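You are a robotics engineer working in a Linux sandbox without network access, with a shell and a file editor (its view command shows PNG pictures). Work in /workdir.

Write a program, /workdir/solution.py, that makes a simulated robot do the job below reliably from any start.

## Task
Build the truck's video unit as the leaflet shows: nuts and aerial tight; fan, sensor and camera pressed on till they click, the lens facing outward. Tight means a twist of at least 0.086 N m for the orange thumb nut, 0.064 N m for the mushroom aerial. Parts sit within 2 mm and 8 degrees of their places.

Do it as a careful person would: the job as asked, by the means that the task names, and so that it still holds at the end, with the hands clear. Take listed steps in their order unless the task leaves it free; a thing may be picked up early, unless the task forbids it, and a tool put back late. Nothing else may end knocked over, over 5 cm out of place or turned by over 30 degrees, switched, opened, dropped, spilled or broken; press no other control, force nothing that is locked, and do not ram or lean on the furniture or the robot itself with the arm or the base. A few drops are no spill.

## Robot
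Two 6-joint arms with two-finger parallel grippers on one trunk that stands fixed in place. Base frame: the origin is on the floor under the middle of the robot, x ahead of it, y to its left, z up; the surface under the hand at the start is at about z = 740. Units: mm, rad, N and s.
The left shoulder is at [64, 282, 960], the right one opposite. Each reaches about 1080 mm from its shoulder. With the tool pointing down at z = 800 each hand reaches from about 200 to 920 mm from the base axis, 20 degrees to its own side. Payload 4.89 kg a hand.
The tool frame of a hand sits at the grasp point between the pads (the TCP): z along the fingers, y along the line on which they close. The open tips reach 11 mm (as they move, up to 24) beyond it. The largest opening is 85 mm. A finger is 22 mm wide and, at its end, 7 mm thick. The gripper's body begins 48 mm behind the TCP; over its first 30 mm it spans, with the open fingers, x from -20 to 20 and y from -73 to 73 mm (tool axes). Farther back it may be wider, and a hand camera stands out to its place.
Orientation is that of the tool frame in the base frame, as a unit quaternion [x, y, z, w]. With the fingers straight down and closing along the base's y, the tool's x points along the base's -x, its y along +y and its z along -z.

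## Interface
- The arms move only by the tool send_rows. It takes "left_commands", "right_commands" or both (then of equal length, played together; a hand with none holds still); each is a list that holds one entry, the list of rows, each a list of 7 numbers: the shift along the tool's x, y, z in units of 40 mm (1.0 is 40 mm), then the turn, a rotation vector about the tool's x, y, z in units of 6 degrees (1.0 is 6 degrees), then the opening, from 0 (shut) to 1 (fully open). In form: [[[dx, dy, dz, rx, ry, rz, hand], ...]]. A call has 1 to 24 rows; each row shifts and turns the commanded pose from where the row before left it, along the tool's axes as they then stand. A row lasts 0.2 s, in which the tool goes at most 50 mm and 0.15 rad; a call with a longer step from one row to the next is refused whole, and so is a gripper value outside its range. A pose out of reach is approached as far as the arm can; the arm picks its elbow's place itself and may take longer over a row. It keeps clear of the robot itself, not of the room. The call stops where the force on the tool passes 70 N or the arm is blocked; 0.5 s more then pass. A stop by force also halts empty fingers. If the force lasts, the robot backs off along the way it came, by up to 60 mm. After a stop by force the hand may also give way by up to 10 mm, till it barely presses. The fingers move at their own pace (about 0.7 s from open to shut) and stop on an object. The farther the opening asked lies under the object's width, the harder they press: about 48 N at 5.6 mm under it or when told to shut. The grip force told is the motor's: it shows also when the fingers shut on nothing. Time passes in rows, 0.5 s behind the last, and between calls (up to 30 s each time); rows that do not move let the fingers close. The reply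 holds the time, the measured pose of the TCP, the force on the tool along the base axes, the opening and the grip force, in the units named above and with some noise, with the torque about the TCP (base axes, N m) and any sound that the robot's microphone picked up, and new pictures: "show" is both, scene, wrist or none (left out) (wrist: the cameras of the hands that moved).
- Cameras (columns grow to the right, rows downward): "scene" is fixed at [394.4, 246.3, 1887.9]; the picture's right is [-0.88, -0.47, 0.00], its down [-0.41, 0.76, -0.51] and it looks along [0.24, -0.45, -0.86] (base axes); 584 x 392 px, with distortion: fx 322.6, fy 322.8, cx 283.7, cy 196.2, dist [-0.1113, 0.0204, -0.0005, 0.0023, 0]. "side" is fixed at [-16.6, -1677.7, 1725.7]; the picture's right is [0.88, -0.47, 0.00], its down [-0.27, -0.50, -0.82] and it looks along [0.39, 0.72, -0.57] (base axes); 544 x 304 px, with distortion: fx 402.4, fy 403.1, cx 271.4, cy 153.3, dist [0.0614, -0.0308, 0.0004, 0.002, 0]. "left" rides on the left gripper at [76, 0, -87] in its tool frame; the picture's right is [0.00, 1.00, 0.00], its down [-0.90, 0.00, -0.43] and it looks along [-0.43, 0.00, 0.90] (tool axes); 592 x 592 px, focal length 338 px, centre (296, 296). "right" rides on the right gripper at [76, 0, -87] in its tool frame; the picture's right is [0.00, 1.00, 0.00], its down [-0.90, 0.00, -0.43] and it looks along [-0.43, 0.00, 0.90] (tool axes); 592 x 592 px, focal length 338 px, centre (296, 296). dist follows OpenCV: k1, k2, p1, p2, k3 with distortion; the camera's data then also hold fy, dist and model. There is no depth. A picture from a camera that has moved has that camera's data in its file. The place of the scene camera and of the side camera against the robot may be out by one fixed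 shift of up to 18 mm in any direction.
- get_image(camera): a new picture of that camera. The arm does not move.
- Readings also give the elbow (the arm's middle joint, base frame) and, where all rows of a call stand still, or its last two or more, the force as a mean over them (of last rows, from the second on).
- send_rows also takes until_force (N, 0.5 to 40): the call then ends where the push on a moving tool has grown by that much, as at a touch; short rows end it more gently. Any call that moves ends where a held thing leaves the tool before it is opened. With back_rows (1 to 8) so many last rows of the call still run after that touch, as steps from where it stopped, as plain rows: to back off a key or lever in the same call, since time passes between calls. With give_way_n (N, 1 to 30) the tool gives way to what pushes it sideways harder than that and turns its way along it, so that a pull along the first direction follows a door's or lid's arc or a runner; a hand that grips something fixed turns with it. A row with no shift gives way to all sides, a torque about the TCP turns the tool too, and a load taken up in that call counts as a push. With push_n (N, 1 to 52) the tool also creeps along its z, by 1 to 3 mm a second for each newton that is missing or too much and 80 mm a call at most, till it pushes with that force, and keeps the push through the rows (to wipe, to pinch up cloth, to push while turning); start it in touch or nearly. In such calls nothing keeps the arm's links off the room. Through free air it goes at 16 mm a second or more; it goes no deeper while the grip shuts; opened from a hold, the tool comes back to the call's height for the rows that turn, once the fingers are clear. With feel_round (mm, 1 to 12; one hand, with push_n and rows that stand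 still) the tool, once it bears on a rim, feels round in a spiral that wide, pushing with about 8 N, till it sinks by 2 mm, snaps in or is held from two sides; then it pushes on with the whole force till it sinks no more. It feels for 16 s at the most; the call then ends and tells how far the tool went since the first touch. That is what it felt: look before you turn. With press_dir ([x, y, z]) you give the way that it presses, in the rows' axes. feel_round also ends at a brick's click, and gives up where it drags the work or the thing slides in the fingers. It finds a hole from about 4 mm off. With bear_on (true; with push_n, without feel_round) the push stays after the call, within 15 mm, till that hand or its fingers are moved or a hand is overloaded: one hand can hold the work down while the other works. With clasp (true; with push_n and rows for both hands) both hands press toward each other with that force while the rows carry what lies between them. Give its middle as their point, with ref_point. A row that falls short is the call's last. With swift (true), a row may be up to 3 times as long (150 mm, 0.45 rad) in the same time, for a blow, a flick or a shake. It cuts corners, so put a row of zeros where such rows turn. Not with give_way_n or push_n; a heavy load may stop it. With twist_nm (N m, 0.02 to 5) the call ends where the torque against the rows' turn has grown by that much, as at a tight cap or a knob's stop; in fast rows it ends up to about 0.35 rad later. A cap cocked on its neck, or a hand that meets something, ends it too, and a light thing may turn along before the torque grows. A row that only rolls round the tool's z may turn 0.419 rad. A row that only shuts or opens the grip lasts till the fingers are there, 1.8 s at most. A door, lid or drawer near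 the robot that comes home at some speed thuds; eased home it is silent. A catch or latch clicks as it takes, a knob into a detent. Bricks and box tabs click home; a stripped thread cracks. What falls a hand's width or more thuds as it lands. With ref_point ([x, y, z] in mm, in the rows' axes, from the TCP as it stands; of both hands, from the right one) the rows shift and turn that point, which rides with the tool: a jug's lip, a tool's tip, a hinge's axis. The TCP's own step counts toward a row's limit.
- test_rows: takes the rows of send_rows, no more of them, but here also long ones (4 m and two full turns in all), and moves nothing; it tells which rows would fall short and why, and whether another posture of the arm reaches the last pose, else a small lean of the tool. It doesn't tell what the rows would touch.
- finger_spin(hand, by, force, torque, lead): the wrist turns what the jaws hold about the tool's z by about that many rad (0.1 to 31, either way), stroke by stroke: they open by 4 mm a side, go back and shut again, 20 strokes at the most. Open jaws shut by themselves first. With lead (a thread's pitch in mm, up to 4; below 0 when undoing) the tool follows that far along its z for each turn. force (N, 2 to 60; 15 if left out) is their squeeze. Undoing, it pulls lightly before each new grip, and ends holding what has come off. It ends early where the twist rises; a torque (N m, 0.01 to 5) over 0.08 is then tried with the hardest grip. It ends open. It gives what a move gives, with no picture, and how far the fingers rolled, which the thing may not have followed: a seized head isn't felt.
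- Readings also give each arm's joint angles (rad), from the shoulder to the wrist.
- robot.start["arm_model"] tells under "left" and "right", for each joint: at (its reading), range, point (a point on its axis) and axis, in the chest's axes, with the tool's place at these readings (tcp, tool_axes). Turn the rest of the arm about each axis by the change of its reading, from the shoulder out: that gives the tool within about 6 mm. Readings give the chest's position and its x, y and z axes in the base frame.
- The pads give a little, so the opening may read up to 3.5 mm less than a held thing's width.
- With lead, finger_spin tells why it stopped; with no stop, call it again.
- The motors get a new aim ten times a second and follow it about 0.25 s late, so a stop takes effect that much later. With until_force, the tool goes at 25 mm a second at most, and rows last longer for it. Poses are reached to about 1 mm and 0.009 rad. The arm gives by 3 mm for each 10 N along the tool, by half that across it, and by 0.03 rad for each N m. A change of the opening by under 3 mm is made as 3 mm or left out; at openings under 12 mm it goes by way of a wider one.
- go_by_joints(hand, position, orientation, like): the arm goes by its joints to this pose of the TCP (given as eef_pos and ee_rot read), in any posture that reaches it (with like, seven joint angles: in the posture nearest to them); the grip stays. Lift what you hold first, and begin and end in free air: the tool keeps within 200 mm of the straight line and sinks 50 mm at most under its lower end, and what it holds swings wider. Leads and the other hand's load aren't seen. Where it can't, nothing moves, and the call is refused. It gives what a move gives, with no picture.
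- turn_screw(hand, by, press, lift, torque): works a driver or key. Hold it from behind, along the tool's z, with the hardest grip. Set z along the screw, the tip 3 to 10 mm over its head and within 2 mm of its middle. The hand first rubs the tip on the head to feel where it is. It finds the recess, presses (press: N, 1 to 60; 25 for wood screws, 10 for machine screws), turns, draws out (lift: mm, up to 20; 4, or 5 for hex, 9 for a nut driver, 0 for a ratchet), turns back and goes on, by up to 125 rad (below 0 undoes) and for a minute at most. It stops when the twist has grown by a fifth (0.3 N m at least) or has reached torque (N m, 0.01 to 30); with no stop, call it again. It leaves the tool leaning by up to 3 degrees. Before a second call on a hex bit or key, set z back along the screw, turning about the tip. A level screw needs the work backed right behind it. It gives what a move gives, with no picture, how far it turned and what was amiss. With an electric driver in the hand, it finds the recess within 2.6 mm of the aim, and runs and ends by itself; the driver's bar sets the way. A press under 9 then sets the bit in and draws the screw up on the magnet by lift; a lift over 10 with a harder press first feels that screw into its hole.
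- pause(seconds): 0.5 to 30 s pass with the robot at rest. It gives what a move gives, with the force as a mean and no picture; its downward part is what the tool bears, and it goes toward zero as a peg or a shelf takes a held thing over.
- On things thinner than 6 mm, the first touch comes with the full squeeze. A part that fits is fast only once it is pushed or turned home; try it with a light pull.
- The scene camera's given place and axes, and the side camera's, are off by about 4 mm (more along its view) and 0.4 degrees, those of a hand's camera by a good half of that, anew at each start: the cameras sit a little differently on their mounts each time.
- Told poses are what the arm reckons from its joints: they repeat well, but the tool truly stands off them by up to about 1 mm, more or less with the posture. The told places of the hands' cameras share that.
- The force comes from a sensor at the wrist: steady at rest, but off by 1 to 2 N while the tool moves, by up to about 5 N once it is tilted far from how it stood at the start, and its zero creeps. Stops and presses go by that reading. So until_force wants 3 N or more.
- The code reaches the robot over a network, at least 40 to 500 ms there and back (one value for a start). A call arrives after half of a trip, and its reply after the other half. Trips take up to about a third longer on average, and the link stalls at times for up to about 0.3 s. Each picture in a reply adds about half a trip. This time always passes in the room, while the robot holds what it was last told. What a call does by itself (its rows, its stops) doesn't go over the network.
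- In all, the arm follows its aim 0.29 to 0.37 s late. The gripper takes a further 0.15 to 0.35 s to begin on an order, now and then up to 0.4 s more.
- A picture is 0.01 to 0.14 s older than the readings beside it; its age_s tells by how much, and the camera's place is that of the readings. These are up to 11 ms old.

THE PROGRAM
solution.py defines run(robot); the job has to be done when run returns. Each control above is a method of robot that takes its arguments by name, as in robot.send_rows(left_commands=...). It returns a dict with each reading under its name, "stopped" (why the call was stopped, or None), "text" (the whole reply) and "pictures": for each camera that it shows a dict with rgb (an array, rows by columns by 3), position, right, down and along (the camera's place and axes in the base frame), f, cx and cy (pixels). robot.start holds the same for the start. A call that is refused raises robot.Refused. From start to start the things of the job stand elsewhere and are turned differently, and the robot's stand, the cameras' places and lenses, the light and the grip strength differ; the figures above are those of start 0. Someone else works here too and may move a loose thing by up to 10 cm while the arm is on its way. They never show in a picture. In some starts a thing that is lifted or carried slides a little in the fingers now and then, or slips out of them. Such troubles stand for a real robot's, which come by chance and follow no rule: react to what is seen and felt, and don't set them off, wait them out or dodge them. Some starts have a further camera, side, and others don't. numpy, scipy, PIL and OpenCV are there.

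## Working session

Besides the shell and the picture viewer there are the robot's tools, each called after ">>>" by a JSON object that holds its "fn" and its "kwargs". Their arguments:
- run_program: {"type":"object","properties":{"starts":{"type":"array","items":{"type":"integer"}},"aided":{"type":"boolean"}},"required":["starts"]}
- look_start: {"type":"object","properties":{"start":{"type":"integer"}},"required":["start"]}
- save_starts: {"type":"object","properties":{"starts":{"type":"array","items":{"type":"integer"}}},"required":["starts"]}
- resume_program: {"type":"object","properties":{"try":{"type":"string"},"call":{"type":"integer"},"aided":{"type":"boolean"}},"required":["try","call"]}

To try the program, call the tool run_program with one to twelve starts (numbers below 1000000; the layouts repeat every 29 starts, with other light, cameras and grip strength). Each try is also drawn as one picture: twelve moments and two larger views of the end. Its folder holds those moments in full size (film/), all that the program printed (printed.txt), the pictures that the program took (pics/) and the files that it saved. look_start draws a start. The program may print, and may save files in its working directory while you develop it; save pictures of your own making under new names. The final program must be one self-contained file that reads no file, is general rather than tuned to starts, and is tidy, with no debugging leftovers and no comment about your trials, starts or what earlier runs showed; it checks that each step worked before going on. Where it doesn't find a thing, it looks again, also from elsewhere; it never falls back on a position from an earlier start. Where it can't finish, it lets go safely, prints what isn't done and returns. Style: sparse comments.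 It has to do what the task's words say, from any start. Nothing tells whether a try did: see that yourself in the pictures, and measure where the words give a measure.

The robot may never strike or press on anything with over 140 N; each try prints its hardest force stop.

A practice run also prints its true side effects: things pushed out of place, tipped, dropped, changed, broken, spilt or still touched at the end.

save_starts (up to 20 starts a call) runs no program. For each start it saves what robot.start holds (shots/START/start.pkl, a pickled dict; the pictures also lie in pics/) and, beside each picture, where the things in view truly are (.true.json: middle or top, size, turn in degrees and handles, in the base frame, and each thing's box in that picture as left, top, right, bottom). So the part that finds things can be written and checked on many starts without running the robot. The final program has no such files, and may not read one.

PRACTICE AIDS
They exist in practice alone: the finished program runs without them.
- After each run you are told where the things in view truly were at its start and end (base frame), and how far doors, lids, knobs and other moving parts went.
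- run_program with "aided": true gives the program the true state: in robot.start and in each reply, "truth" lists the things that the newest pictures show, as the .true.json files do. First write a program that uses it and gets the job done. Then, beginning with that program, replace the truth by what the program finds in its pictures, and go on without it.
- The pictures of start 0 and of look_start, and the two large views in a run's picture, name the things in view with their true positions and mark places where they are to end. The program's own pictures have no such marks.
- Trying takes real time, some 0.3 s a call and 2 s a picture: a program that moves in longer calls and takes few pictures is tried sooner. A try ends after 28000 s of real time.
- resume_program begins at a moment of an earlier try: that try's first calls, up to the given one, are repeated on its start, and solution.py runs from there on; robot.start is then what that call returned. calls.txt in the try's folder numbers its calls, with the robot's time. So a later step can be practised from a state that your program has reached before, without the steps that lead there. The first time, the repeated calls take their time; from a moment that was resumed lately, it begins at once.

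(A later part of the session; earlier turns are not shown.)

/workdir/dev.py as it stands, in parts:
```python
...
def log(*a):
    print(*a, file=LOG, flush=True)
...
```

View /workdir/runs/010_start0/film.png

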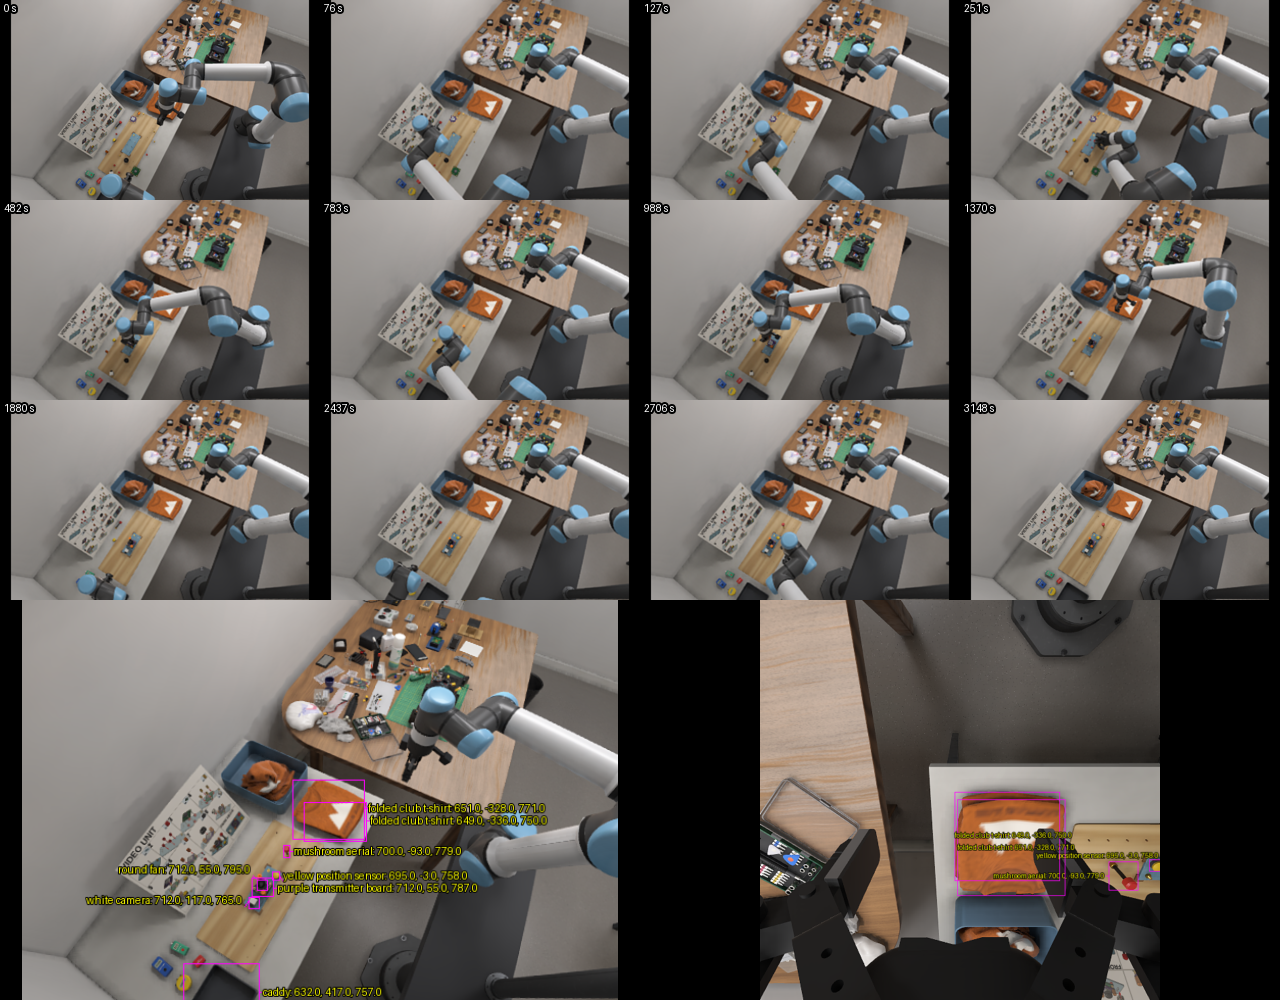

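```bash
cd /workdir && cat > lg.sh <<'E'
#!/bin/bash
# lg.sh RUN START FROM TO
sed -n "${3:-1},${4:-99999}p" runs/${1}_start${2}/log.txt | grep -v "> height\|find_parts\|> inspect\|> check_\|> plan_grasp\|> let_go\|> take\|> close_on\|> seat_for\|> free_place\|picture\|> locate\|< thread_on\|> fetch" | sed -E 's/(left|right) joints allow[^]]*\]//; s/the force on the tool changed by as much.*got/TOUCH/; s/\(left hand\)//; s/; the commanded pose is now the measured one/ SYNC/; s/^ +//; s/  +/ /g' | cut -c1-${W:-230}
E
W=420 ./lg.sh 010 0 705 866 | grep -v "< inspect"
```

```text
> install [Step('nut', -20, -20, 28, 40)]
#416 t570.2 right=2 -> [703.3, -100.1, 900.5] F[-0.9, 0.4, -0.3] w22.4 
#417 t573.3 right=11 -> [430.4, -430.4, 1050.4] F[-0.8, 0.1, 0.1] w22.4 
#418 t576.7 left=13 -> [885.1, 137.7, 845.8] F[0.0, -0.4, 0.5] w85.1 
#421 t579.5 left=2 -> [815.6, 164.7, 845.8] F[0.7, -0.7, 0.8] w85.1 
< locate <nut 835.3 184.6 749.1 ax[-0.96 0.01 -0.27] s0.37 low738.8> truth [835.0, 183.0, 750.0] tilt 58 yaw 20.0
< plan_grasp G(P(836.6 188.7 770.4|z[ 0.13 -0.2 -0.97] h178) w16 cost10.9)
#424 t583.8 left=7 -> [837.3, 190.0, 841.5] F[-0.1, -0.5, 2.0] w23.8 
#425 t585.1 left=2 -> [837.4, 189.7, 790.5] F[0.0, -0.7, 1.2] w23.8 
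#426 t586.2 left=1 -> [836.0, 189.2, 790.9] F[-0.3, -0.6, 1.4] w23.8 
#427 t587.2 left=1 -> [837.1, 188.8, 791.6] F[0.0, -0.6, 1.3] w23.8 
#428 t589.4 left=7 until_force=4 -> [837.4, 189.1, 771.0] F[0.4, -0.8, 1.7] w23.8 
#429 t591.1 left=1 -> [837.4, 189.1, 771.0] F[0.2, -1.0, 2.0] w15.5 
< close_on <nut 4.9 0.0 21.9 ax[ 0.99 -0. 0.13] s0.00 low13.0>
< free_place P(714.7 221.6 754.7|z[-1. -0. 0.] h-90)
> set_down [P(714.7 221.6 754.7|z[-1. -0. 0.] h-90)]
#430 t592.5 left=3 -> [837.0, 188.8, 841.6] F[-0.5, -0.1, 1.1] w15.5 
#431 t594.0 left=3 -> [712.7, 223.1, 836.1] F[-0.1, -0.2, 0.9] w15.5 
< check_hold <nut 4.6 0.0 21.9 ax[0.99 0. 0.13] s0.08 low13.0> None
#434 t596.7 left=3 -> [713.0, 222.8, 783.4] F[-0.7, -0.2, 1.0] w15.5 
#435 t598.3 left=5 until_force=3 -> [712.6, 222.8, 776.3] F[0.0, -0.2, 2.4] w15.5 stopped in row 5: TOUCH
#436 t599.7 left=1 -> [712.6, 222.8, 776.3] F[0.1, -0.2, 1.6] w23.8 
< set_down <nut 705.3 222.9 754.7 ax[-1. -0. -0.] s1.00 low746.6>
#437 t601.2 left=3 -> [712.8, 222.9, 833.0] F[0.0, -0.3, 0.4] w23.8 
#438 t603.1 left=2 -> [773.2, 222.9, 846.3] F[-0.2, -0.1, 0.6] w85.1 
#441 t605.7 left=2 -> [705.9, 193.3, 846.7] F[-0.6, 0.3, 1.0] w85.1 
< locate <nut 697.3 225.0 755.2 ax[-1. 0.05 -0.01] s0.48 low747.0> truth [697.0, 223.0, 754.0] tilt 90 yaw 87.0
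< plan_grasp G(P(695.3 224.0 773.1|z[ 0. 0.06 -1. ] h177) w16 cost0.5)
#444 t609.5 left=1 -> [695.1, 223.9, 834.3] F[0.2, -0.4, 0.0] w23.8 
#445 t610.6 left=1 -> [695.2, 223.9, 792.2] F[-0.4, -0.6, 1.0] w23.8 
#446 t612.8 left=7 until_force=4 -> [694.8, 223.7, 772.6] F[0.5, -0.5, 1.1] w23.8 
#447 t614.2 left=1 -> [694.8, 223.6, 772.6] F[0.4, -0.5, 1.3] w15.5 
< close_on <nut -2.5 0.0 17.5 ax[ 1. -0. 0.01] s0.00 low9.4>
> slant []
< free_place P(714.7 221.6 754.7|z[-1. -0. -0.] h84)
> set_down [P(714.7 221.6 754.7|z[-1. -0. -0.] h84)]
#448 t615.7 left=3 -> [694.6, 224.1, 834.7] F[-0.4, -0.3, 0.5] w15.5 
#449 t616.8 left=1 -> [702.3, 221.6, 832.9] F[0.2, -0.4, 1.2] w15.5 
< check_hold <nut -2.5 0.4 17.5 ax[1. 0. 0.03] s0.29 low9.3> None
#452 t619.6 left=3 -> [702.8, 221.5, 780.0] F[0.0, -0.9, 0.7] w15.5 
#453 t621.2 left=5 until_force=3 -> [703.0, 221.3, 773.0] F[0.1, -0.7, 1.2] w15.5 stopped in row 5: TOUCH
#454 t622.6 left=1 -> [702.9, 221.4, 773.0] F[-0.1, -0.2, 0.8] w23.1 
< set_down <nut 704.9 221.7 754.7 ax[-1. 0. 0.] s1.00 low746.7>
#455 t623.7 left=1 -> [702.9, 221.3, 776.1] F[-0.5, -0.6, 0.8] w23.1 
#456 t625.8 left=6 -> [688.5, 222.0, 776.5] F[-1.1, -3.0, 1.2] w23.1 
#457 t626.9 left=1 -> [689.1, 220.9, 776.8] F[-0.8, -2.5, 1.3] w23.1 
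#458 t627.9 left=1 -> [689.9, 221.6, 776.8] F[-0.9, -2.1, 1.2] w23.1 
#459 t629.0 left=1 until_force=4 -> [690.0, 221.7, 773.6] F[-0.7, -2.8, 1.8] w23.1 
#460 t630.4 left=1 -> [690.0, 221.7, 773.6] F[-0.6, -2.7, 1.9] w15.5 
< close_on <nut 0.7 -0.0 24.1 ax[ 0.76 0. -0.64] s0.00 low11.5>
< free_place P(702.7 221.6 746.7|z[-0. 0. 1.] h180)
> set_down [P(702.7 221.6 746.7|z[-0. 0. 1.] h180)]
#461 t631.9 left=3 -> [689.5, 222.5, 835.0] F[-0.9, -2.5, 1.3] w15.5 
#462 t635.0 left=11 -> [721.1, 222.2, 833.1] F[2.1, -0.4, -0.3] w15.5 
< check_hold <nut 1.7 1.1 24.1 ax[ 0.74 0. -0.68] s0.52 low11.4> None
#465 t637.8 left=3 -> [721.3, 221.2, 779.9] F[2.4, 0.7, -0.8] w15.5 
#466 t639.5 left=5 until_force=3 -> [721.5, 221.1, 771.8] F[1.8, 0.2, 0.3] w15.5 stopped in row 5: TOUCH
#467 t640.9 left=1 -> [721.5, 221.1, 771.8] F[1.8, 0.4, -0.2] w23.8 
< set_down <nut 702.5 222.2 756.7 ax[ 0. -0. 1.] s1.00 low746.6>
#468 t642.4 left=3 -> [721.3, 221.2, 832.4] F[1.9, -0.4, -0.5] w23.8 
#469 t644.4 left=6 -> [770.2, 222.6, 847.1] F[-0.4, -0.7, 1.3] w85.1 
#472 t647.0 left=2 -> [701.8, 192.6, 846.8] F[-0.1, -0.5, 0.8] w85.1 
< locate <nut 703.7 223.0 755.1 ax[-0.04 -0.03 1. ] s0.54 low744.9> truth [703.0, 221.0, 756.0] tilt 0 yaw 17.0
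< plan_grasp G(P(702.8 222.3 781.8|z[ 0.04 0.03 -1. ] h179) w16 cost3.7)
#475 t651.1 left=1 -> [702.4, 222.8, 833.8] F[-0.5, -0.9, 1.0] w23.1 
#476 t652.1 left=1 -> [703.2, 222.4, 794.5] F[-0.2, -0.1, 1.3] w23.1 
#477 t653.9 left=5 until_force=4 -> [703.0, 222.6, 782.4] F[-0.1, -0.2, 0.7] w23.1 
#478 t655.5 left=1 -> [703.0, 222.6, 782.3] F[-0.1, -0.2, 0.8] w15.5 
< close_on <nut 0.4 0.0 27.2 ax[-0.01 -0. -1. ] s0.00 low17.2>
> thread_on [Step('nut', -20, -20, 28, 40)]
< seat_for [P(-20.0 -20.0 28.0|z[0. 0. 1.] h90), 0]
#479 t657.0 left=3 -> [702.6, 222.5, 845.2] F[0.2, -0.3, -0.2] w15.5 
#480 t658.8 left=5 -> [788.2, 50.8, 845.8] F[-0.5, 0.2, 0.4] w15.5 
< check_mount P(713.4 56.5 751.7|z[ 0. -0. 1.] h-90) yaw -89.91 s0.55
< check_hold <nut -1.0 1.6 27.2 ax[-0.03 0. -1. ] s0.41 low17.0> None
#483 t661.8 left=3 -> [691.0, 74.7, 845.5] F[0.5, -0.5, 0.6] w15.5 
#484 t662.9 left=1 -> [690.6, 74.8, 832.7] F[-0.8, -0.4, 1.3] w15.5 
#485 t663.9 left=1 -> [691.5, 75.5, 831.5] F[-0.3, -0.5, 1.1] w15.5 
#486 t665.0 left=1 -> [692.0, 74.3, 832.5] F[-0.8, 0.3, 1.3] w15.5 
#487 t666.0 left=1 -> [691.5, 75.1, 831.9] F[0.3, -0.3, 1.0] w15.5 
#488 t667.6 left=4 until_force=11 -> [692.3, 74.8, 826.0] F[1.8, -0.2, 4.7] w15.5 
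< height 37.17
#489 t669.6 left=6 until_force=8 -> [692.0, 75.3, 819.4] F[1.0, -0.9, 2.0] w15.5 stopped in row 6: TOUCH
< height 30.56
#492 t672.8 left=5 push_n=5 -> [691.7, 75.0, 819.4] F[1.8, 0.5, 4.7] w15.5 T[0.13, -0.16, -0.03] 
< height 30.57
#493 t677.6 left=12 push_n=5 twist_nm=0.08 -> [691.0, 74.9, 818.7] F[-0.1, 0.0, 3.9] w15.5 T[0.02, 0.02, 0.02] 
< height 29.81
#494 t729.9 finger_spin hand=left by=12 force=30 torque=0.12039999999999998 lead=1.574832985227447 -> [691.1, 74.7, 818.5] F[-0.4, -0.3, 0.6] w24.4 T[0.05, -0.09, -0.04] fingers rolled: 12.008 | strokes: 5
< height 29.69
#497 t782.9 finger_spin hand=left by=12 force=30 torque=0.12039999999999998 lead=1.574832985227447 -> [690.3, 76.0, 819.2] F[0.3, -0.3, 1.4] w24.4 T[0.07, 0.03, -0.03] fingers rolled: 12.008 | strokes: 5
< height 30.44
#500 t843.6 finger_spin hand=left by=12 force=30 torque=0.12039999999999998 lead=1.574832985227447 -> [690.9, 76.0, 819.0] F[-0.6, -1.0, 1.0] w24.4 T[0.17, -0.09, -0.02] fingers rolled: 10.751 | strokes: 6 | stopped: the twist at the wrist rose to the torque asked for
< height 30.23
< height 30.23
#501 t844.6 left=1 -> [690.9, 76.0, 819.0] F[-0.6, -1.1, 1.2] w24.4 
#502 t845.6 left=1 -> [690.8, 76.0, 832.0] F[-0.7, -0.6, 1.4] w24.4 
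#503 t846.7 left=1 -> [690.8, 76.0, 831.9] F[-0.6, -0.7, 1.5] w24.4 
#504 t848.6 left=2 -> [723.6, 76.9, 841.2] F[0.2, -0.9, 0.7] w85.1 
CHECKPOINT call 506 placed 11 cpu 20
```

```bash
cd /workdir && for s in 0 3 6 12 13 19 26; do echo == $s; ./lg.sh 010 $s | awk '/> install/{k=$0} /Step\(.(nut|fan|camera|sensor|aerial)/{f=1} f' | grep -v "inspect\|locate\|search" | grep "thread_on\|height\|push_n\|finger_spin\|until_force=[158]\|feel" | sed -E 's/left=|right=//; s/until_force/u/; s/torque=[0-9.]*//; s/stopped in row/st/; s/-> \[[0-9.-]*, [0-9.-]*, /z/; s/ T\[[^]]*\]//; s/#[0-9]* //; s/ w[0-9.]*//; s/> thread_on .Step//; s/finger_spin hand=//; s/by=12 force=30//' | tr '\n' ' ' | sed "s/< height/h/g; s/('/\n('/g" | cut -c1-900; echo; done 2>&1 | head -c 14000
```

```text
== 0

('nut', -20, -20, 28, 40)] t667.6 4 u=11 z826.0] F[1.8, -0.2, 4.7]  h 37.17 t669.6 6 u=8 z819.4] F[1.0, -0.9, 2.0] st 6: TOUCH h 30.56 t672.8 5 push_n=5 z819.4] F[1.8, 0.5, 4.7]  h 30.57 t677.6 12 push_n=5 twist_nm=0.08 z818.7] F[-0.1, 0.0, 3.9]  h 29.81 t729.9 left   lead=1.574832985227447 z818.5] F[-0.4, -0.3, 0.6] fingers rolled: 12.008 | strokes: 5 h 29.69 t782.9 left   lead=1.574832985227447 z819.2] F[0.3, -0.3, 1.4] fingers rolled: 12.008 | strokes: 5 h 30.44 t843.6 left   lead=1.574832985227447 z819.0] F[-0.6, -1.0, 1.0] fingers rolled: 10.751 | strokes: 6 | stopped: the twist at  h 30.23 h 30.23 
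('nut', 20, 20, 28, 40)] t993.6 4 u=11 z826.5] F[-2.3, -1.2, 8.4]  h 38.65 t995.2 7 u=8 z825.7] F[-0.7, -0.7, 0.0] st 5 (right hand): TOUCH h 37.85 t998.4 5 push_n=5 z817.9] F[-0.2, -0.3, 5.9]  h 30.05 t1001.2 10 push_n=5 twist_nm=0.08 z817.6] F[-2.5, -1.5, 4.3]  h 29.76 t1054.3 right   lead=0.7511411733654163 z817.0] F[-1.4, -0.5, 0.3] fingers rolled: 12.008 | strokes: 5 h 29.16 t1108.6 right   lead=0.7511411733654163 z816.3] F[-1.0, -0.2, 0.0] fingers rolled: 12.008 | strokes: 5 h 28.45 h 28.45 
('fan', 0, 0, 38, 46)] t1148.7 4 u=11 z818.0] F[-0.3, -0.7, 1.5]  h 40.75 t1149.9 2 u=5 z817.1] F[-0.2, -0.4, 2.3] st 2: TOUCH h 39.85 t1152.0 6 push_n=10 z816.9] F[-1.5, 0.5, 9.4]  h 39.65 t1154.0 6 push_n=20 z816.7] F[-4.7, 1.8, 19.4]  h 39.45 t1156.0 6 push_n=30 z815.5] F[-7.9, 3.2, 29.9] heard: snap h 38.25 t1158.1 6 push_n=48 z802.5] F[-8.5, 1.0, 45.0]  h 25.24 h 25.24 
('camera', -58, 0, 0, 8)] t1623.9 4 u=11 z785.2] F[-0.8, 0.0, 1.8]  h 2.77 t1625.3 2 u=5 z783.8] F[-0.4, -0.2, 2.1] st 2: TOUCH h 1.37 t1627.4 6 push_n=10 z783.6] F[-1.9, 0.3, 9.6]  h 1.16 t1629.5 6 push_n=20 z783.4] F[-3.2, -0.5, 19.8]  h 0.96 t1631.5 6 push_n=30 z783.3] F[-4.1, 1.4, 29.6]  h 0.87 t1633.5 6 push_n=48 z782.2] F[-10.2, 3.8, 49.3] heard: snap h -0.24 h -0.24 
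('sensor', 58, -17, 0, 7.5)] t2163.6 4 u=11 z780.7] F[-1.2, -0.8, 5.5]  h 4.19 t2164.9 3 u=5 z780.8] F[-0.2, -0.4, 2.8] st 3: TOUCH h 4.29 t2166.9 6 push_n=10 z780.5] F[-1.8, 0.3, 9.3]  h 3.99 t2169.0 6 push_n=20 z778.9] F[-3.5, 1.0, 18.1] heard: snap h 2.39 t2171.0 6 push_n=30 z778.9] F[-7.8, 3.7, 29.9]  h 2.39 t2173.1 6 push_n=48 z775.5] F[-11.2, 4.8, 48.4]  h -1.01 h -1.01 

== 3

('nut', -20, -20, 28, 40)] t467.5 4 u=11 z823.4] F[2.2, 1.5, 4.0]  h 37.16 t469.3 6 u=8 z817.2] F[0.4, 0.3, 0.6] st 6 (right hand): TOUCH h 30.96 t472.1 5 push_n=5 z817.2] F[1.2, 0.9, 5.5]  h 30.97 t474.8 10 push_n=5 twist_nm=0.08 z816.8] F[-0.2, 0.3, 6.0]  h 30.51 t525.6 right   lead=1.1956520152369192 z816.0] F[0.2, 0.2, 0.2] fingers rolled: 12.008 | strokes: 5 h 29.72 t577.7 right   lead=1.1956520152369192 z816.5] F[-0.3, -0.3, 0.1] fingers rolled: 12.008 | strokes: 5 h 30.23 t637.5 right   lead=1.1956520152369192 z816.9] F[0.1, 0.1, 0.5] fingers rolled: 11.118 | strokes: 6 | stopped: the twist at t h 30.66 h 30.66 
('nut', 20, 20, 28, 40)] t722.6 4 u=11 z823.6] F[0.7, -0.7, -1.2]  h 35.26 t724.4 5 u=8 z819.5] F[0.9, -1.0, -0.3] st 5: TOUCH h 31.16 t727.2 5 push_n=5 z819.4] F[-0.5, -0.4, 5.3]  h 31.06 t731.1 12 push_n=5 twist_nm=0.08 z819.0] F[0.3, -1.4, 4.6]  h 30.64 t783.7 left   lead=0.8943648648696133 z818.1] F[0.1, -0.6, -0.5] fingers rolled: 12.008 | strokes: 5 h 29.73 t835.2 left   lead=0.8943648648696133 z818.0] F[0.2, -0.5, -0.6] fingers rolled: 12.008 | strokes: 5 h 29.64 t893.9 left   lead=0.8943648648696133 z818.3] F[0.1, -0.5, -0.7] fingers rolled: 10.681 | strokes: 6 | stopped: the twist at  h 29.98 h 29.98 
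('fan', 0, 0, 38, 46)] t921.2 4 u=11 z817.9] F[0.6, -0.5, -0.5]  h 40.74 t922.3 2 u=5 z817.8] F[0.6, -0.1, 1.0] st 2: TOUCH h 40.64 t924.2 6 push_n=10 z817.2] F[-1.7, 0.2, 9.4]  h 40.04 t926.0 6 push_n=20 z816.7] F[-4.6, 2.0, 19.4]  h 39.54 t927.9 6 push_n=30 z814.1] F[-5.8, 1.5, 27.8] heard: snap h 36.95 t929.8 6 push_n=48 z802.4] F[-5.8, 2.9, 41.6]  h 25.25 h 25.25 
('camera', -58, 0, 0, 8)] t1507.5 4 u=11 z784.9] F[0.7, 0.6, 0.4]  h 3.06 t1508.7 2 u=5 z783.3] F[0.5, 0.5, 1.6] st 2: TOUCH h 1.46 t1510.5 6 push_n=10 z783.0] F[0.1, 2.4, 9.0]  h 1.16 t1512.4 6 push_n=20 z781.9] F[-2.2, 0.0, 21.2] heard: snap h 0.06 t1514.2 6 push_n=30 z781.9] F[-3.0, 2.2, 29.4]  h 0.06 t1516.1 6 push_n=48 z781.9] F[-7.5, 4.4, 48.0]  h 0.06 h 0.06 
('sensor', 58, -17, 0, 7.5)] t1754.1 4 u=11 z780.5] F[0.0, 0.7, 2.2]  h 3.37 t1755.2 2 u=5 z780.5] F[0.4, 0.1, 1.5] st 2: TOUCH h 3.37 t1757.1 6 push_n=10 z779.9] F[-3.2, 0.1, 10.3]  h 2.76 t1758.9 6 push_n=20 z778.9] F[-6.4, 2.5, 20.0] heard: snap h 1.77 t1760.8 6 push_n=30 z775.5] F[-7.0, 6.0, 28.0]  h -1.63 t1762.6 6 push_n=48 z775.5] F[-12.6, 9.0, 46.5]  h -1.63 h -1.63 

== 6

== 12

('nut', -20, -20, 28, 40)] t645.1 4 u=11 z826.8] F[-1.3, 1.8, 8.9]  h 39.59 t646.5 7 u=8 z827.1] F[-0.1, 0.0, 1.0] st 4: TOUCH h 39.88 t649.5 5 push_n=5 z826.9] F[-0.8, 0.8, 4.5]  h 39.69 t653.1 12 push_n=5 twist_nm=0.08 z812.8] F[-0.1, 1.8, 2.5]  h 25.63 t670.6 left   lead=4.0 z811.4] F[-0.3, 0.0, 0.0] fingers rolled: 0.0 | strokes: 0 | stopped: the grip shut on nothing h 24.18 h 24.18 
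('nut', 20, 20, 28, 40)] t698.3 4 u=11 z822.0] F[-0.1, 0.2, -0.1]  h 34.41 t700.0 5 u=8 z813.3] F[0.0, 0.2, -0.1]  h 25.71 t703.1 5 push_n=5 z812.9] F[-0.6, 0.5, 4.0]  h 25.31 t706.1 12 push_n=5 twist_nm=0.08 z812.8] F[-1.0, 0.9, 0.7] st 10: the torque grew by the amount asked SYNC h 25.29 t723.9 left   lead=0.7 z818.4] F[-0.5, 0.1, -0.1] fingers rolled: 0.524 | strokes: 1 | stopped: the grip shut on nothing h 30.81 h 30.81 
('fan', 0, 0, 38, 46)] t757.9 4 u=11 z817.8] F[0.0, 0.2, 0.1]  h 41.31 t759.1 2 u=5 z814.5] F[-0.9, 0.8, 4.1]  h 38.02 t761.0 6 push_n=10 z813.5] F[-0.4, -0.7, 8.3]  h 37.04 t763.0 6 push_n=20 z810.5] F[-5.1, -0.7, 19.3]  h 34.06 t764.9 6 push_n=30 z808.0] F[-6.9, -2.3, 27.6]  h 31.57 t766.8 6 push_n=48 z806.8] F[-13.7, 0.0, 48.0]  h 30.40 h 30.40 
('camera', -58, 0, 0, 8)] t1412.3 4 u=11 z790.5] F[-2.4, 1.7, 10.1]  h 8.55 t1413.5 4 u=5 z790.6] F[0.4, 0.7, 0.2] st 3: TOUCH h 8.65 t1415.4 6 push_n=10 z790.5] F[-2.3, 1.9, 9.9]  h 8.56 t1417.4 6 push_n=20 z790.3] F[-5.1, 3.0, 20.0]  h 8.36 t1419.3 6 push_n=30 z790.2] F[-5.6, 2.0, 29.4]  h 8.26 t1421.2 6 push_n=48 z788.7] F[-11.5, 5.5, 48.1]  h 6.77 h 6.77 
('sensor', 58, -17, 0, 7.5)] seat, short = self.thread_on(step) File "solution.py", line 1118, in thread_on 

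== 13

('fan', 0, 0, 38, 46)] t771.2 4 u=11 z816.6] F[0.5, 0.6, -0.8] stops so far: 1, the hardest at 70 N h 40.91 t772.5 2 u=5 z816.1] F[0.6, 0.0, 0.7] stops so far: 1, the hardest at 70 N | st 2 (right hand): TOUCH h 40.40 t774.5 6 push_n=10 z814.7] F[-0.6, -0.9, 9.6] stops so far: 1, the hardest at 70 N h 39.01 t776.4 6 push_n=20 z812.7] F[-0.2, -1.2, 21.2] heard: snap | stops so far: 1, the hardest at 70 N h 37.01 t778.4 6 push_n=30 z811.9] F[-2.1, -2.5, 29.0] stops so far: 1, the hardest at 70 N h 36.21 t780.4 6 push_n=48 z811.0] F[-4.7, -2.4, 48.7] stops so far: 1, the hardest at 70 N h 35.31 h 35.31 
('camera', -58, 0, 0, 8)] t1426.2 4 u=11 z783.4] F[0.6, -0.3, 0.2] stops so far: 1, the hardest at 70 N h 3.00 t1427.5 2 u=5 z781.8] F[0.8, -0.1, 0.9] stops so far: 1, the hardest at 70 N | st 2 (right hand): TOUCH h 1.40 t1429.4 6 push_n=10 z781.6] F[-1.7, -1.4, 10.5] stops so far: 1, the hardest at 70 N h 1.20 t1431.4 6 push_n=20 z781.4] F[-4.3, -3.2, 19.6] stops so far: 1, the hardest at 70 N h 1.00 t1433.4 6 push_n=30 z781.1] F[-4.8, -3.2, 28.9] stops so far: 1, the hardest at 70 N h 0.70 t1435.3 6 push_n=48 z774.1] F[-10.1, -7.1, 47.7] heard: snap | stops so far: 1, the hardest at 70 N h -6.30 h -6.30 
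('sensor', 58, -17, 0, 7.5)] t1945.5 4 u=11 z780.5] F[-0.1, 0.2, 5.1] stops so far: 1, the hardest at 70 N h 4.05 t1946.8 3 u=5 z780.6] F[0.8, -0.3, 2.8] stops so far: 1, the hardest at 70 N | st 3: TOUCH h 4.15 t1948.7 6 push_n=10 z779.8] F[-1.1, 0.7, 9.5] stops so far: 1, the hardest at 70 N h 3.35 t1950.7 6 push_n=20 z778.8] F[-4.6, 1.0, 19.9] heard: snap | stops so far: 1, the hardest at 70 N h 2.35 t1952.7 6 push_n=30 z778.6] F[-8.2, 3.2, 30.5] stops so far: 1, the hardest at 70 N h 2.15 t1954.6 6 push_n=48 z775.1] F[-10.0, 7.1, 48.3] stops so far: 1, the hardest at 70 N h -1.36 h -1.36 

== 19

('nut', -20, -20, 28, 40)] t566.2 4 u=11 z824.9] F[0.8, 1.2, 2.0]  h 36.59 t568.1 6 u=8 z818.6] F[0.6, -0.2, 0.7] st 6: TOUCH h 30.29 t571.0 5 push_n=5 z818.6] F[-0.4, 0.3, 4.0]  h 30.29 t574.5 12 push_n=5 twist_nm=0.08 z817.9] F[-3.3, 1.2, 4.3]  h 29.56 t625.4 left   lead=1.528518183100035 z817.6] F[0.6, 0.1, -0.9] fingers rolled: 12.008 | strokes: 5 h 29.27 t677.8 left   lead=1.528518183100035 z816.3] F[-0.3, -0.7, -1.0] fingers rolled: 12.008 | strokes: 5 h 27.98 h 27.98 
('fan', 0, 0, 38, 46)] t876.5 4 u=11 z817.9] F[0.1, -0.7, -0.2]  h 40.49 t877.7 2 u=5 z816.1] F[-0.2, -1.0, 3.7]  h 38.69 t879.5 6 push_n=10 z816.0] F[-1.6, -1.5, 9.3]  h 38.59 t881.5 6 push_n=20 z814.8] F[-1.1, -2.5, 18.4] heard: snap h 37.39 t883.4 6 push_n=30 z812.9] F[-3.4, -3.3, 28.2]  h 35.49 t885.3 6 push_n=48 z804.1] F[-2.3, -2.7, 38.2]  h 26.69 h 26.69 
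('camera', -58, 0, 0, 8)] t1370.2 4 u=11 z784.1] F[-0.1, 0.0, 0.1]  h 2.59 t1371.5 2 u=5 z782.2] F[-0.1, -0.1, 1.0] st 2: TOUCH h 0.69 t1373.4 6 push_n=10 z782.0] F[-2.1, 0.8, 10.6]  h 0.49 t1375.3 6 push_n=20 z781.8] F[-2.9, 0.8, 18.9]  h 0.29 t1377.2 6 push_n=30 z780.8] F[-5.5, 4.2, 29.3] heard: snap h -0.71 t1379.1 6 push_n=48 z780.5] F[-11.7, 3.1, 47.2]  h -1.00 h -1.00 
('sensor', 58, -17, 0, 7.5)] t1836.6 4 u=11 z780.0] F[-0.2, -1.2, 3.0]  h 4.07 t1837.9 3 u=5 z780.0] F[0.0, -1.0, 3.4] st 3 (right hand): TOUCH h 4.07 t1839.8 6 push_n=10 z779.3] F[-1.6, -2.1, 10.0]  h 3.37 t1841.7 6 push_n=20 z777.9] F[-4.2, -3.4, 18.7] heard: snap h 1.97 t1843.6 6 push_n=30 z776.9] F[-7.1, -4.1, 29.1]  h 0.97 t1845.5 6 push_n=48 z775.1] F[-11.4, -5.4, 47.3]  h -0.83 h -0.83 

== 26

('nut', -20, -20, 28, 40)] t694.5 4 u=11 z826.5] F[-1.1, -1.1, 8.5]  h 38.61 t695.9 7 u=8 z826.5] F[0.3, 0.0, 2.5] st 4 (right hand): TOUCH h 38.61 t698.7 5 push_n=5 z826.5] F[-0.2, -0.5, 5.1]  h 38.61 t700.2 10 push_n=5 twist_nm=0.08 z827.4] F[0.3, 0.3, 1.7] st 5 (right hand): the torque grew by the amount asked SYNC h 39.48 t719.8 right   lead=0.7 z823.7] F[0.3, -0.1, 0.7] fingers rolled: 1.047 | strokes: 1 | stopped: the grip shut on nothing h 35.81 h 35.81 
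('nut', 20, 20, 28, 40)] t839.7 4 u=11 z823.1] F[-0.2, -0.1, 0.7]  h 35.10 t841.4 5 u=8 z814.0] F[-0.3, -0.4, 1.1]  h 26.00 t844.3 5 push_n=5 z813.8] F[-0.7, -0.1, 5.0]  h 25.80 t847.8 12 push_n=5 twist_nm=0.08 z809.3] F[2.6, -0.4, 4.7]  h 21.28 t864.7 left   lead=4.0 z806.3] F[-0.1, -0.2, 0.8] fingers rolled: 0.0 | strokes: 0 | stopped: the grip shut on nothing h 18.30 h 18.30 
('fan', 0, 0, 38, 46)] t890.5 4 u=11 z816.8] F[-0.7, -0.4, 0.7]  h 40.55 t891.6 2 u=5 z812.6] F[-0.1, 0.2, 0.7]  h 36.35 t893.5 6 push_n=10 z809.7] F[-1.8, -0.3, 9.0]  h 33.45 t895.4 6 push_n=20 z809.2] F[-2.7, -1.5, 19.1]  h 32.96 t897.3 6 push_n=30 z808.8] F[-3.6, 0.7, 29.3]  h 32.57 t899.2 6 push_n=48 z807.8] F[-6.7, 0.8, 48.7]  h 31.58 h 31.58 
('camera', -58, 0, 0, 8)] seat, short = self.thread_on(step) File "solution.py", line 1118, in thread_on 
```

```bash
cd /workdir
for s in 12 21; do echo == $s; ./lg.sh 010 $s | awk '/> install .Step..green/{f=1} /> install .Step..standoff/{f=0} f' | grep -v "< inspect"; done
```

```text
== 12
> install [Step('green board', 0, 0, 10, 40)]
#201 t247.9 left=4 -> [797.1, 201.1, 844.5] F[0.0, 0.1, -0.3] w84.7 
#204 t250.4 left=2 -> [728.6, 170.8, 844.8] F[0.5, 0.4, -0.2] w84.7 
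< locate <green board 728.7 200.1 751.6 ax[ 0.01 -0. 1. ] s0.36 low744.6> truth [728.0, 200.0, 752.0] tilt 0 yaw -27.0
< plan_grasp G(P(729.0 200.1 773.3|z[-0.01 0. -1. ] h153) w18 cost3.0)
#207 t254.8 left=4 -> [730.0, 199.3, 830.1] F[0.0, -0.2, 0.1] w25.2 
#208 t255.7 left=1 -> [730.0, 199.8, 787.0] F[0.0, -0.1, 0.6] w25.2 
#209 t256.7 left=1 -> [729.8, 200.1, 786.5] F[-0.2, 0.2, 0.7] w25.2 
#210 t257.6 left=1 -> [728.8, 199.3, 786.5] F[0.0, 0.3, 0.5] w25.2 
#211 t258.6 left=1 -> [729.0, 200.8, 786.7] F[0.1, -0.1, 0.3] w25.2 
#212 t259.5 left=1 -> [728.8, 199.2, 786.7] F[0.0, -0.1, 0.1] w25.2 
#213 t260.5 left=1 -> [729.6, 200.1, 786.7] F[0.2, 0.2, 0.0] w25.2 
#214 t262.2 left=5 until_force=4 -> [729.3, 199.9, 773.0] F[0.1, -0.1, 0.1] w25.2 
#215 t263.8 left=1 -> [729.2, 199.9, 773.1] F[-0.2, 0.0, 0.3] w18.0 
< close_on <green board 0.2 -0.0 21.5 ax[ 0. 0. -1.] s0.00 low15.0>
> thread_on [Step('green board', 0, 0, 10, 40)]
< seat_for [P(0.0 0.0 10.0|z[0. 0. 1.] h180), 0]
#216 t265.1 left=3 -> [729.2, 200.3, 834.5] F[0.4, 0.2, -0.6] w18.0 
#217 t267.4 left=8 -> [764.7, -24.2, 832.8] F[0.6, 0.7, 0.0] w18.0 
< check_mount P(765.3 58.5 750.2|z[ 0. -0. 1.] h-90) yaw -90.16 s0.53
< check_hold <green board -0.2 0.7 21.5 ax[-0.01 0. -1. ] s0.41 low15.0> None
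#220 t270.0 left=2 -> [764.9, 58.5, 833.7] F[0.0, -0.3, -0.4] w18.0 
#221 t271.0 left=1 -> [765.2, 57.8, 820.7] F[0.7, 0.0, -0.1] w18.0 
#222 t271.9 left=1 -> [764.6, 58.8, 820.7] F[0.4, -0.2, -0.2] w18.0 
#223 t273.5 left=4 until_force=11 -> [764.6, 58.5, 818.1] F[-1.2, 0.4, 10.1] w18.0 
< height 39.86
#224 t274.9 left=11 until_force=12 -> [765.0, 58.7, 817.6] F[0.0, 0.5, 1.3] w18.0 stopped in row 4: TOUCH
< height 39.37
#225 t276.3 left=1 -> [765.0, 58.9, 817.5] F[0.3, 0.0, 0.0] w24.9 
#226 t277.2 left=1 -> [764.9, 58.9, 829.9] F[0.6, 0.4, -0.4] w24.9 
#227 t278.2 left=1 -> [764.9, 58.9, 829.7] F[0.6, 0.3, -0.2] w24.9 
#228 t281.1 left=11 -> [794.9, 58.2, 839.9] F[0.6, 0.4, -0.2] w85.3 
CHECKPOINT call 230 placed 5 cpu 12
== 21
> install [Step('green board', 0, 0, 10, 40)]
#173 t226.5 left=6 -> [824.7, 267.9, 844.4] F[-0.2, -0.8, 0.5] w85.1 
#176 t229.8 left=2 -> [757.5, 239.1, 844.8] F[0.0, -0.5, -0.1] w85.1 
< locate <green board 757.1 270.8 752.5 ax[ 0.01 -0. 1. ] s0.46 low745.8> truth [756.0, 272.0, 752.0] tilt 0 yaw -2.0
< plan_grasp G(P(757.2 270.8 774.2|z[-0.01 0. -1. ] h178) w18 cost2.6)
#179 t232.8 left=1 -> [757.9, 269.5, 829.7] F[0.1, -0.9, 0.2] w24.3 
#180 t233.7 left=1 -> [757.9, 269.3, 786.8] F[-0.2, -0.2, 0.8] w24.3 
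#181 t234.6 left=1 -> [757.8, 269.5, 786.8] F[0.1, -0.7, 0.0] w24.3 
#182 t235.5 left=1 -> [757.1, 270.5, 786.9] F[0.2, -0.8, 0.2] w24.3 
#183 t237.2 left=5 until_force=4 -> [757.2, 270.5, 774.0] F[0.1, -0.5, 0.6] w24.3 
#184 t238.5 left=1 -> [757.2, 270.5, 774.0] F[-0.1, -0.3, 0.9] w18.1 
< close_on <green board 0.0 -0.0 21.5 ax[-0. 0. -1.] s0.00 low15.0>
> thread_on [Step('green board', 0, 0, 10, 40)]
< seat_for [P(0.0 0.0 10.0|z[0. 0. 1.] h180), 0]
#185 t239.8 left=3 -> [757.0, 270.4, 833.9] F[-0.2, -0.4, -0.5] w18.1 
#186 t242.8 left=11 -> [766.6, -23.8, 833.1] F[0.3, -0.2, -0.5] w18.1 
< check_mount P(766.4 56.4 750.5|z[-0. -0. 1.] h-90) yaw -90.29 s0.51
< check_hold <green board 0.0 0.1 21.5 ax[-0. -0. -1.] s0.57 low15.0> None
#189 t245.2 left=2 -> [767.6, 54.7, 833.4] F[0.1, -1.1, 0.0] w18.1 
#190 t246.1 left=1 -> [767.7, 54.7, 820.3] F[0.1, -0.8, 0.3] w18.1 
#191 t247.0 left=1 -> [766.3, 56.1, 820.9] F[-0.1, -0.5, 0.2] w18.1 
#192 t248.5 left=4 until_force=11 -> [766.6, 56.1, 819.0] F[-2.4, 0.1, 10.1] w18.1 
< height 40.48
#193 t249.8 left=11 until_force=12 -> [766.8, 56.1, 819.0] F[-0.8, -0.3, 2.3] w18.1 stopped in row 4: TOUCH
< height 40.48
#194 t251.2 left=1 -> [766.6, 56.0, 817.7] F[-0.4, -0.8, 0.3] w24.9 
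#195 t252.1 left=1 -> [766.9, 56.0, 829.6] F[-0.7, -0.7, 0.0] w24.9 
#196 t253.0 left=1 -> [766.8, 56.0, 829.4] F[-0.5, -0.7, 0.2] w24.9 
#197 t255.9 left=11 -> [796.1, 56.3, 839.9] F[-0.2, -0.6, 0.3] w85.1 
CHECKPOINT call 199 placed 5 cpu 11
```

```bash
cd /workdir && for s in 0 6 12 13 21 26; do echo == $s; ./lg.sh 010 $s | awk '/> install .Step..(fan)/{exit} 1' | grep -v "< inspect" | grep -B9 "TROUBLE" | grep -v "^--" | awk '/TROUBLE no (free|purple|way)/{n=0; print; next} {b[n++]=$0} /TROUBLE/{for(i=0;i<n;i++)print b[i]; n=0}' | cut -c1-170 | sed -E 's/ F\[[^]]*\]//; s/stopped in row/st/'; done | head -c 15000
```

```text
== 0
#68 t89.4 left=2 -> [684.0, 256.4, 832.4] w18.5 
#69 t90.6 left=2 -> [684.3, 256.5, 786.9] w18.5 
#70 t92.4 left=5 until_force=4 -> [684.1, 256.6, 774.0] w18.5 
#71 t94.1 left=1 -> [684.1, 256.6, 774.0] w11.6 
< close_on <grommet 0.4 0.0 21.6 ax[ 0. -0. -1.] s0.00 low16.6>
> thread_on [Step('grommet', -20, -20, 0, 40)]
< seat_for [P(-20.0 -20.0 0.0|z[0. 0. 1.] h105), 0]
#72 t95.6 left=3 -> [683.5, 256.4, 834.8] w11.6 
#73 t97.0 left=5 -> [747.9, 146.8, 834.9] w0.0 st 4: the held thing left the tool SYNC
!!! TROUBLE the left arm was stopped: st 4 : the held thing left the tool SYNC
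!!! TROUBLE no free place on the board
!!! TROUBLE no free place on the board
!!! TROUBLE no free place on the board
== 6
#128 t198.2 left=1 -> [606.6, 213.5, 772.2] w18.1 
< set_down <grommet 607.0 206.8 752.0 ax[-0. -1. -0.] s1.00 low746.2>
#129 t199.5 left=1 -> [606.6, 213.8, 775.2] w18.1 
#130 t201.7 left=5 -> [607.5, 197.2, 777.9] w18.1 
#131 t202.9 left=1 -> [607.0, 197.2, 777.7] w18.1 
#132 t204.1 left=1 -> [607.6, 197.1, 777.0] w18.1 
#133 t205.3 left=1 -> [607.5, 197.1, 777.0] w18.1 
#134 t206.5 left=1 -> [607.1, 197.3, 776.9] w18.1 
#135 t207.9 left=1 until_force=4 -> [607.1, 197.5, 777.0] w18.1 st 1: TOUCH
!!! TROUBLE the fingers met something over the grommet
#398 t640.5 left=1 -> [530.3, 42.6, 785.8] w30.8 
#399 t641.8 left=1 -> [529.5, 43.3, 787.0] w30.8 
#400 t643.8 left=5 until_force=4 -> [529.5, 43.0, 774.4] w30.8 
#401 t645.4 left=1 -> [529.5, 43.0, 774.3] w24.0 
< close_on <purple board -0.2 0.0 21.8 ax[-0. -0. -1.] s0.00 low15.8>
> thread_on [Step('purple board', 0, 0, 26, 40)]
< seat_for [P(0.0 0.0 26.0|z[0. 0. 1.] h180), 0]
#402 t647.0 left=3 -> [529.4, 43.2, 834.4] w24.0 
#403 t649.1 left=7 -> [596.4, -7.6, 834.7] w0.0 st 6: the held thing left the tool SYNC
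!!! TROUBLE the left arm was stopped: st 6 : the held thing left the tool SYNC
!!! TROUBLE no purple board was found
!!! TROUBLE no purple board was found
!!! TROUBLE no free place on the board
#914 t1469.1 left=8 until_force=4 -> [743.5, 291.4, 770.2] w22.7 
#915 t1470.9 left=1 -> [743.5, 291.4, 770.2] w15.9 
< close_on <nut 4.1 0.0 21.0 ax[ 0.95 -0. 0.31] s0.00 low11.3>
< free_place P(616.7 211.4 754.3|z[-0.87 -0.5 -0. ] h-60)
> set_down [P(616.7 211.4 754.3|z[-0.87 -0.5 -0. ] h-60)]
#916 t1472.5 left=3 -> [743.2, 291.7, 842.3] w15.9 
#917 t1474.5 left=5 -> [616.6, 211.6, 834.6] w15.9 
< check_hold <nut 5.0 0.1 21.0 ax[ 0.96 -0. 0.29] s0.21 low11.4> None
#920 t1478.0 left=3 -> [620.6, 211.4, 792.9] w15.7 
!!! TROUBLE the left arm fell short
> recover []
#921 t1480.5 left=1 -> [621.6, 211.5, 793.3] w22.4 
#922 t1481.9 left=2 -> [617.7, 211.5, 822.2] w22.4 
!!! TROUBLE the left arm fell short
== 12
> install [Step('grommet', -20, -20, 0, 40)]
#62 t79.8 left=2 -> [780.4, 107.0, 845.0] w85.3 
#65 t82.3 left=2 -> [712.5, 77.4, 845.1] w85.3 
< locate <grommet 712.8 106.8 750.8 ax[-0.08 0. 1. ] s0.46 low745.3> truth [712.0, 107.0, 751.0] tilt 0 yaw 25.0
< plan_grasp G(P(711.1 106.9 771.7|z[ 0.08 -0. -1. ] h-173) w11.5 cost2.6)
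#68 t86.1 left=2 -> [710.8, 107.1, 831.9] w18.8 
#69 t87.2 left=2 -> [710.8, 107.0, 785.6] w18.8 
#70 t89.0 left=5 until_force=4 -> [711.5, 106.7, 771.6] w18.8 
#71 t90.3 left=1 -> [711.5, 106.7, 771.6] w0.0 
!!! TROUBLE the fingers did not get the grommet
!!! TROUBLE no free place on the board
== 13
> install [Step('standoff', -20, 20, 12, 33.3)]
#248 t326.3 left=2 -> [713.4, 34.2, 899.5] w84.8 
#249 t329.5 left=12 -> [429.5, 429.8, 1049.7] w84.8 
#250 t332.9 right=12 -> [837.1, -147.2, 843.1] w85.3 
#253 t335.5 right=2 -> [767.5, -173.1, 843.3] w85.3 
< locate <standoff 788.3 -194.1 745.8 ax[-0.05 0. 1. ] s0.36 low738.5> truth [787.0, -194.0, 747.0] tilt 0 yaw 155.0
< plan_grasp G(P(787.3 -194.0 765.5|z[ 0.05 -0. -1. ] h166) w10 cost6.4)
#256 t340.4 right=8 -> [788.4, -194.8, 829.5] w16.7 
#257 t341.5 right=2 -> [788.4, -194.7, 809.2] w16.7 stops so far: 1, the hardest at 70 N | st 2 (right hand): the force on the tool passed i
!!! TROUBLE the right arm was stopped: st 2 (right hand): the force on the tool passed its limit at 70 N (the readings are from after the stop) SYNC
!!! TROUBLE no free place on the board
!!! TROUBLE no free place on the board
!!! TROUBLE no free place on the board
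!!! TROUBLE no free place on the board
!!! TROUBLE no free place on the board
!!! TROUBLE no free place on the board
== 21
#200 t259.3 left=3 -> [743.1, 173.4, 844.3] w85.1 
#203 t262.5 left=2 -> [675.5, 144.2, 844.5] w85.1 
< locate <standoff 676.9 174.7 753.8 ax[-0.03 -0.02 1. ] s0.45 low746.6> truth [677.0, 176.0, 753.0] tilt 0 yaw -16.0
< plan_grasp G(P(676.3 174.4 773.6|z[ 0.03 0.02 -1. ] h-164) w10 cost0.5)
#206 t266.1 left=3 -> [676.2, 174.3, 830.4] w16.7 
#207 t267.0 left=1 -> [676.0, 173.8, 788.6] w16.7 
#208 t267.9 left=1 -> [676.1, 174.0, 790.0] w16.7 
#209 t269.8 left=6 until_force=4 -> [676.2, 174.3, 773.0] w16.7 
#210 t271.1 left=1 -> [676.2, 174.3, 773.2] w0.0 
!!! TROUBLE the fingers did not get the standoff
> install [Step('standoff', 20, 20, 12, 40)]
#242 t313.4 right=6 -> [784.5, -190.9, 846.1] w85.1 
#245 t316.6 right=2 -> [717.2, -161.7, 845.9] w85.1 
#248 t320.1 right=6 -> [933.1, -157.3, 845.5] w85.1 
#251 t322.4 right=2 -> [863.9, -184.2, 846.2] w85.1 
< locate <standoff 884.5 -204.4 745.2 ax[-0.36 0.93 -0.03] s0.35 low740.0> truth [884.0, -205.0, 745.0] tilt 90 yaw 21.0
< plan_grasp G(P(883.2 -205.8 768.0|z[ 0.12 -0.1 -0.99] h110) w10 cost12.8)
#254 t328.5 right=15 -> [882.9, -206.5, 835.6] w17.3 
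#255 t329.6 right=2 -> [883.7, -206.3, 805.5] w18.1 
!!! TROUBLE the right arm fell short
> recover []
#256 t330.7 right=2 -> [882.5, -206.9, 809.5] w17.3 
!!! TROUBLE the right arm fell short
== 26
#216 t269.6 left=2 -> [592.9, 88.8, 845.9] w85.2 
< locate <standoff 592.6 121.7 752.7 ax[-0.04 -0.02 1. ] s0.41 low745.5> truth [591.0, 121.0, 753.0] tilt 0 yaw 138.0
< plan_grasp G(P(591.8 121.3 772.5|z[ 0.04 0.02 -1. ] h-179) w10 cost0.5)
#219 t272.8 left=1 -> [591.4, 121.4, 832.5] w16.8 
#220 t273.7 left=1 -> [591.2, 121.4, 789.5] w16.8 
#221 t274.6 left=1 -> [591.8, 122.3, 789.5] w16.8 
#222 t275.5 left=1 -> [592.1, 120.8, 788.3] w16.8 
#223 t277.4 left=6 until_force=4 -> [592.0, 120.8, 772.3] w16.8 
#224 t278.7 left=1 -> [592.0, 120.8, 772.3] w0.0 
!!! TROUBLE the fingers did not get the standoff
#238 t296.2 right=2 -> [768.9, -176.2, 846.1] w85.2 
< locate <standoff 798.2 -176.8 745.4 ax[-0.04 -0.06 1. ] s0.27 low738.1> truth [798.0, -177.0, 747.0] tilt 0 yaw -154.0
< plan_grasp G(P(797.4 -178.0 767.0|z[ 0.04 0.06 -1. ] h-163) w10 cost5.8)
#241 t301.3 right=10 -> [798.1, -176.1, 833.7] w16.4 
#242 t302.4 right=2 -> [797.7, -175.3, 781.8] w16.4 
#243 t303.3 right=1 -> [797.8, -176.9, 782.2] w16.4 
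#244 t304.2 right=1 -> [797.1, -177.3, 782.6] w16.4 
#245 t305.1 right=1 -> [797.6, -178.1, 782.3] w16.4 
#246 t306.3 right=6 until_force=4 -> [797.7, -178.0, 780.5] w16.4 st 3 (right hand): TOUCH
!!! TROUBLE the fingers met something over the standoff
#272 t340.1 left=1 -> [656.9, 198.8, 776.2] w16.8 
#273 t341.0 left=1 -> [657.2, 199.9, 775.8] w16.8 
#274 t341.9 left=1 until_force=4 -> [657.1, 199.3, 774.0] w16.8 
#275 t343.2 left=1 -> [656.6, 199.5, 774.3] w9.6 
< close_on <standoff 8.0 -0.0 23.9 ax[ 0.78 -0. -0.63] s0.00 low15.6>
> thread_on [Step('standoff', -20, -20, 12, 40)]
< seat_for [P(-20.0 -20.0 12.0|z[0. 0. 1.] h-150), 0.27]
#276 t344.6 left=3 -> [656.5, 200.6, 835.3] w9.6 
#277 t347.8 left=15 -> [624.6, 191.0, 831.5] w0.0 st 13: the held thing left the tool SYNC
!!! TROUBLE the left arm was stopped: st 13 : the held thing left the tool SYNC
!!! TROUBLE no way to take the standoff
#359 t449.6 right=12 -> [797.8, -109.1, 848.9] w84.8 
#362 t452.7 right=2 -> [768.6, -177.9, 847.4] w84.8 
< locate <standoff 798.4 -176.9 745.7 ax[-0.04 -0.06 1. ] s0.23 low738.3> truth [798.0, -177.0, 747.0] tilt 0 yaw -154.0
< plan_grasp G(P(797.8 -178.2 766.8|z[ 0.03 0.06 -1. ] h158) w10 cost6.9)
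#365 t458.9 right=15 -> [798.7, -179.4, 836.1] w17.2 
#366 t460.0 right=2 -> [798.4, -178.6, 783.5] w17.2 
#367 t460.9 right=1 -> [798.5, -178.7, 782.6] w17.2 
#368 t461.8 right=1 -> [797.4, -178.4, 782.8] w17.2 
#369 t463.0 right=6 until_force=4 -> [797.3, -178.3, 780.6] w17.2 st 3 (right hand): TOUCH
!!! TROUBLE the fingers met something over the standoff
!!! TROUBLE no free place on the board
#501 t636.0 left=1 -> [599.3, 212.3, 794.3] w23.2 
#502 t638.1 left=7 until_force=4 -> [599.5, 212.3, 774.9] w23.2 
#503 t639.4 left=1 -> [599.7, 212.4, 775.3] w15.2 
< close_on <nut 1.6 -0.0 22.2 ax[-1. 0. -0.03] s0.00 low13.8>
> slant []
< free_place P(649.3 217.8 753.5|z[ 0.5 -0.87 0. ] h30)
> set_down [P(649.3 217.8 753.5|z[ 0.5 -0.87 0. ] h30)]
#504 t640.8 left=3 -> [600.5, 211.7, 842.5] w0.0 
#505 t641.3 left=3 -> [601.1, 212.4, 842.4] w0.0 st 1: the held thing left the tool SYNC
!!! TROUBLE the left arm was stopped: st 1 : the held thing left the tool SYNC
```

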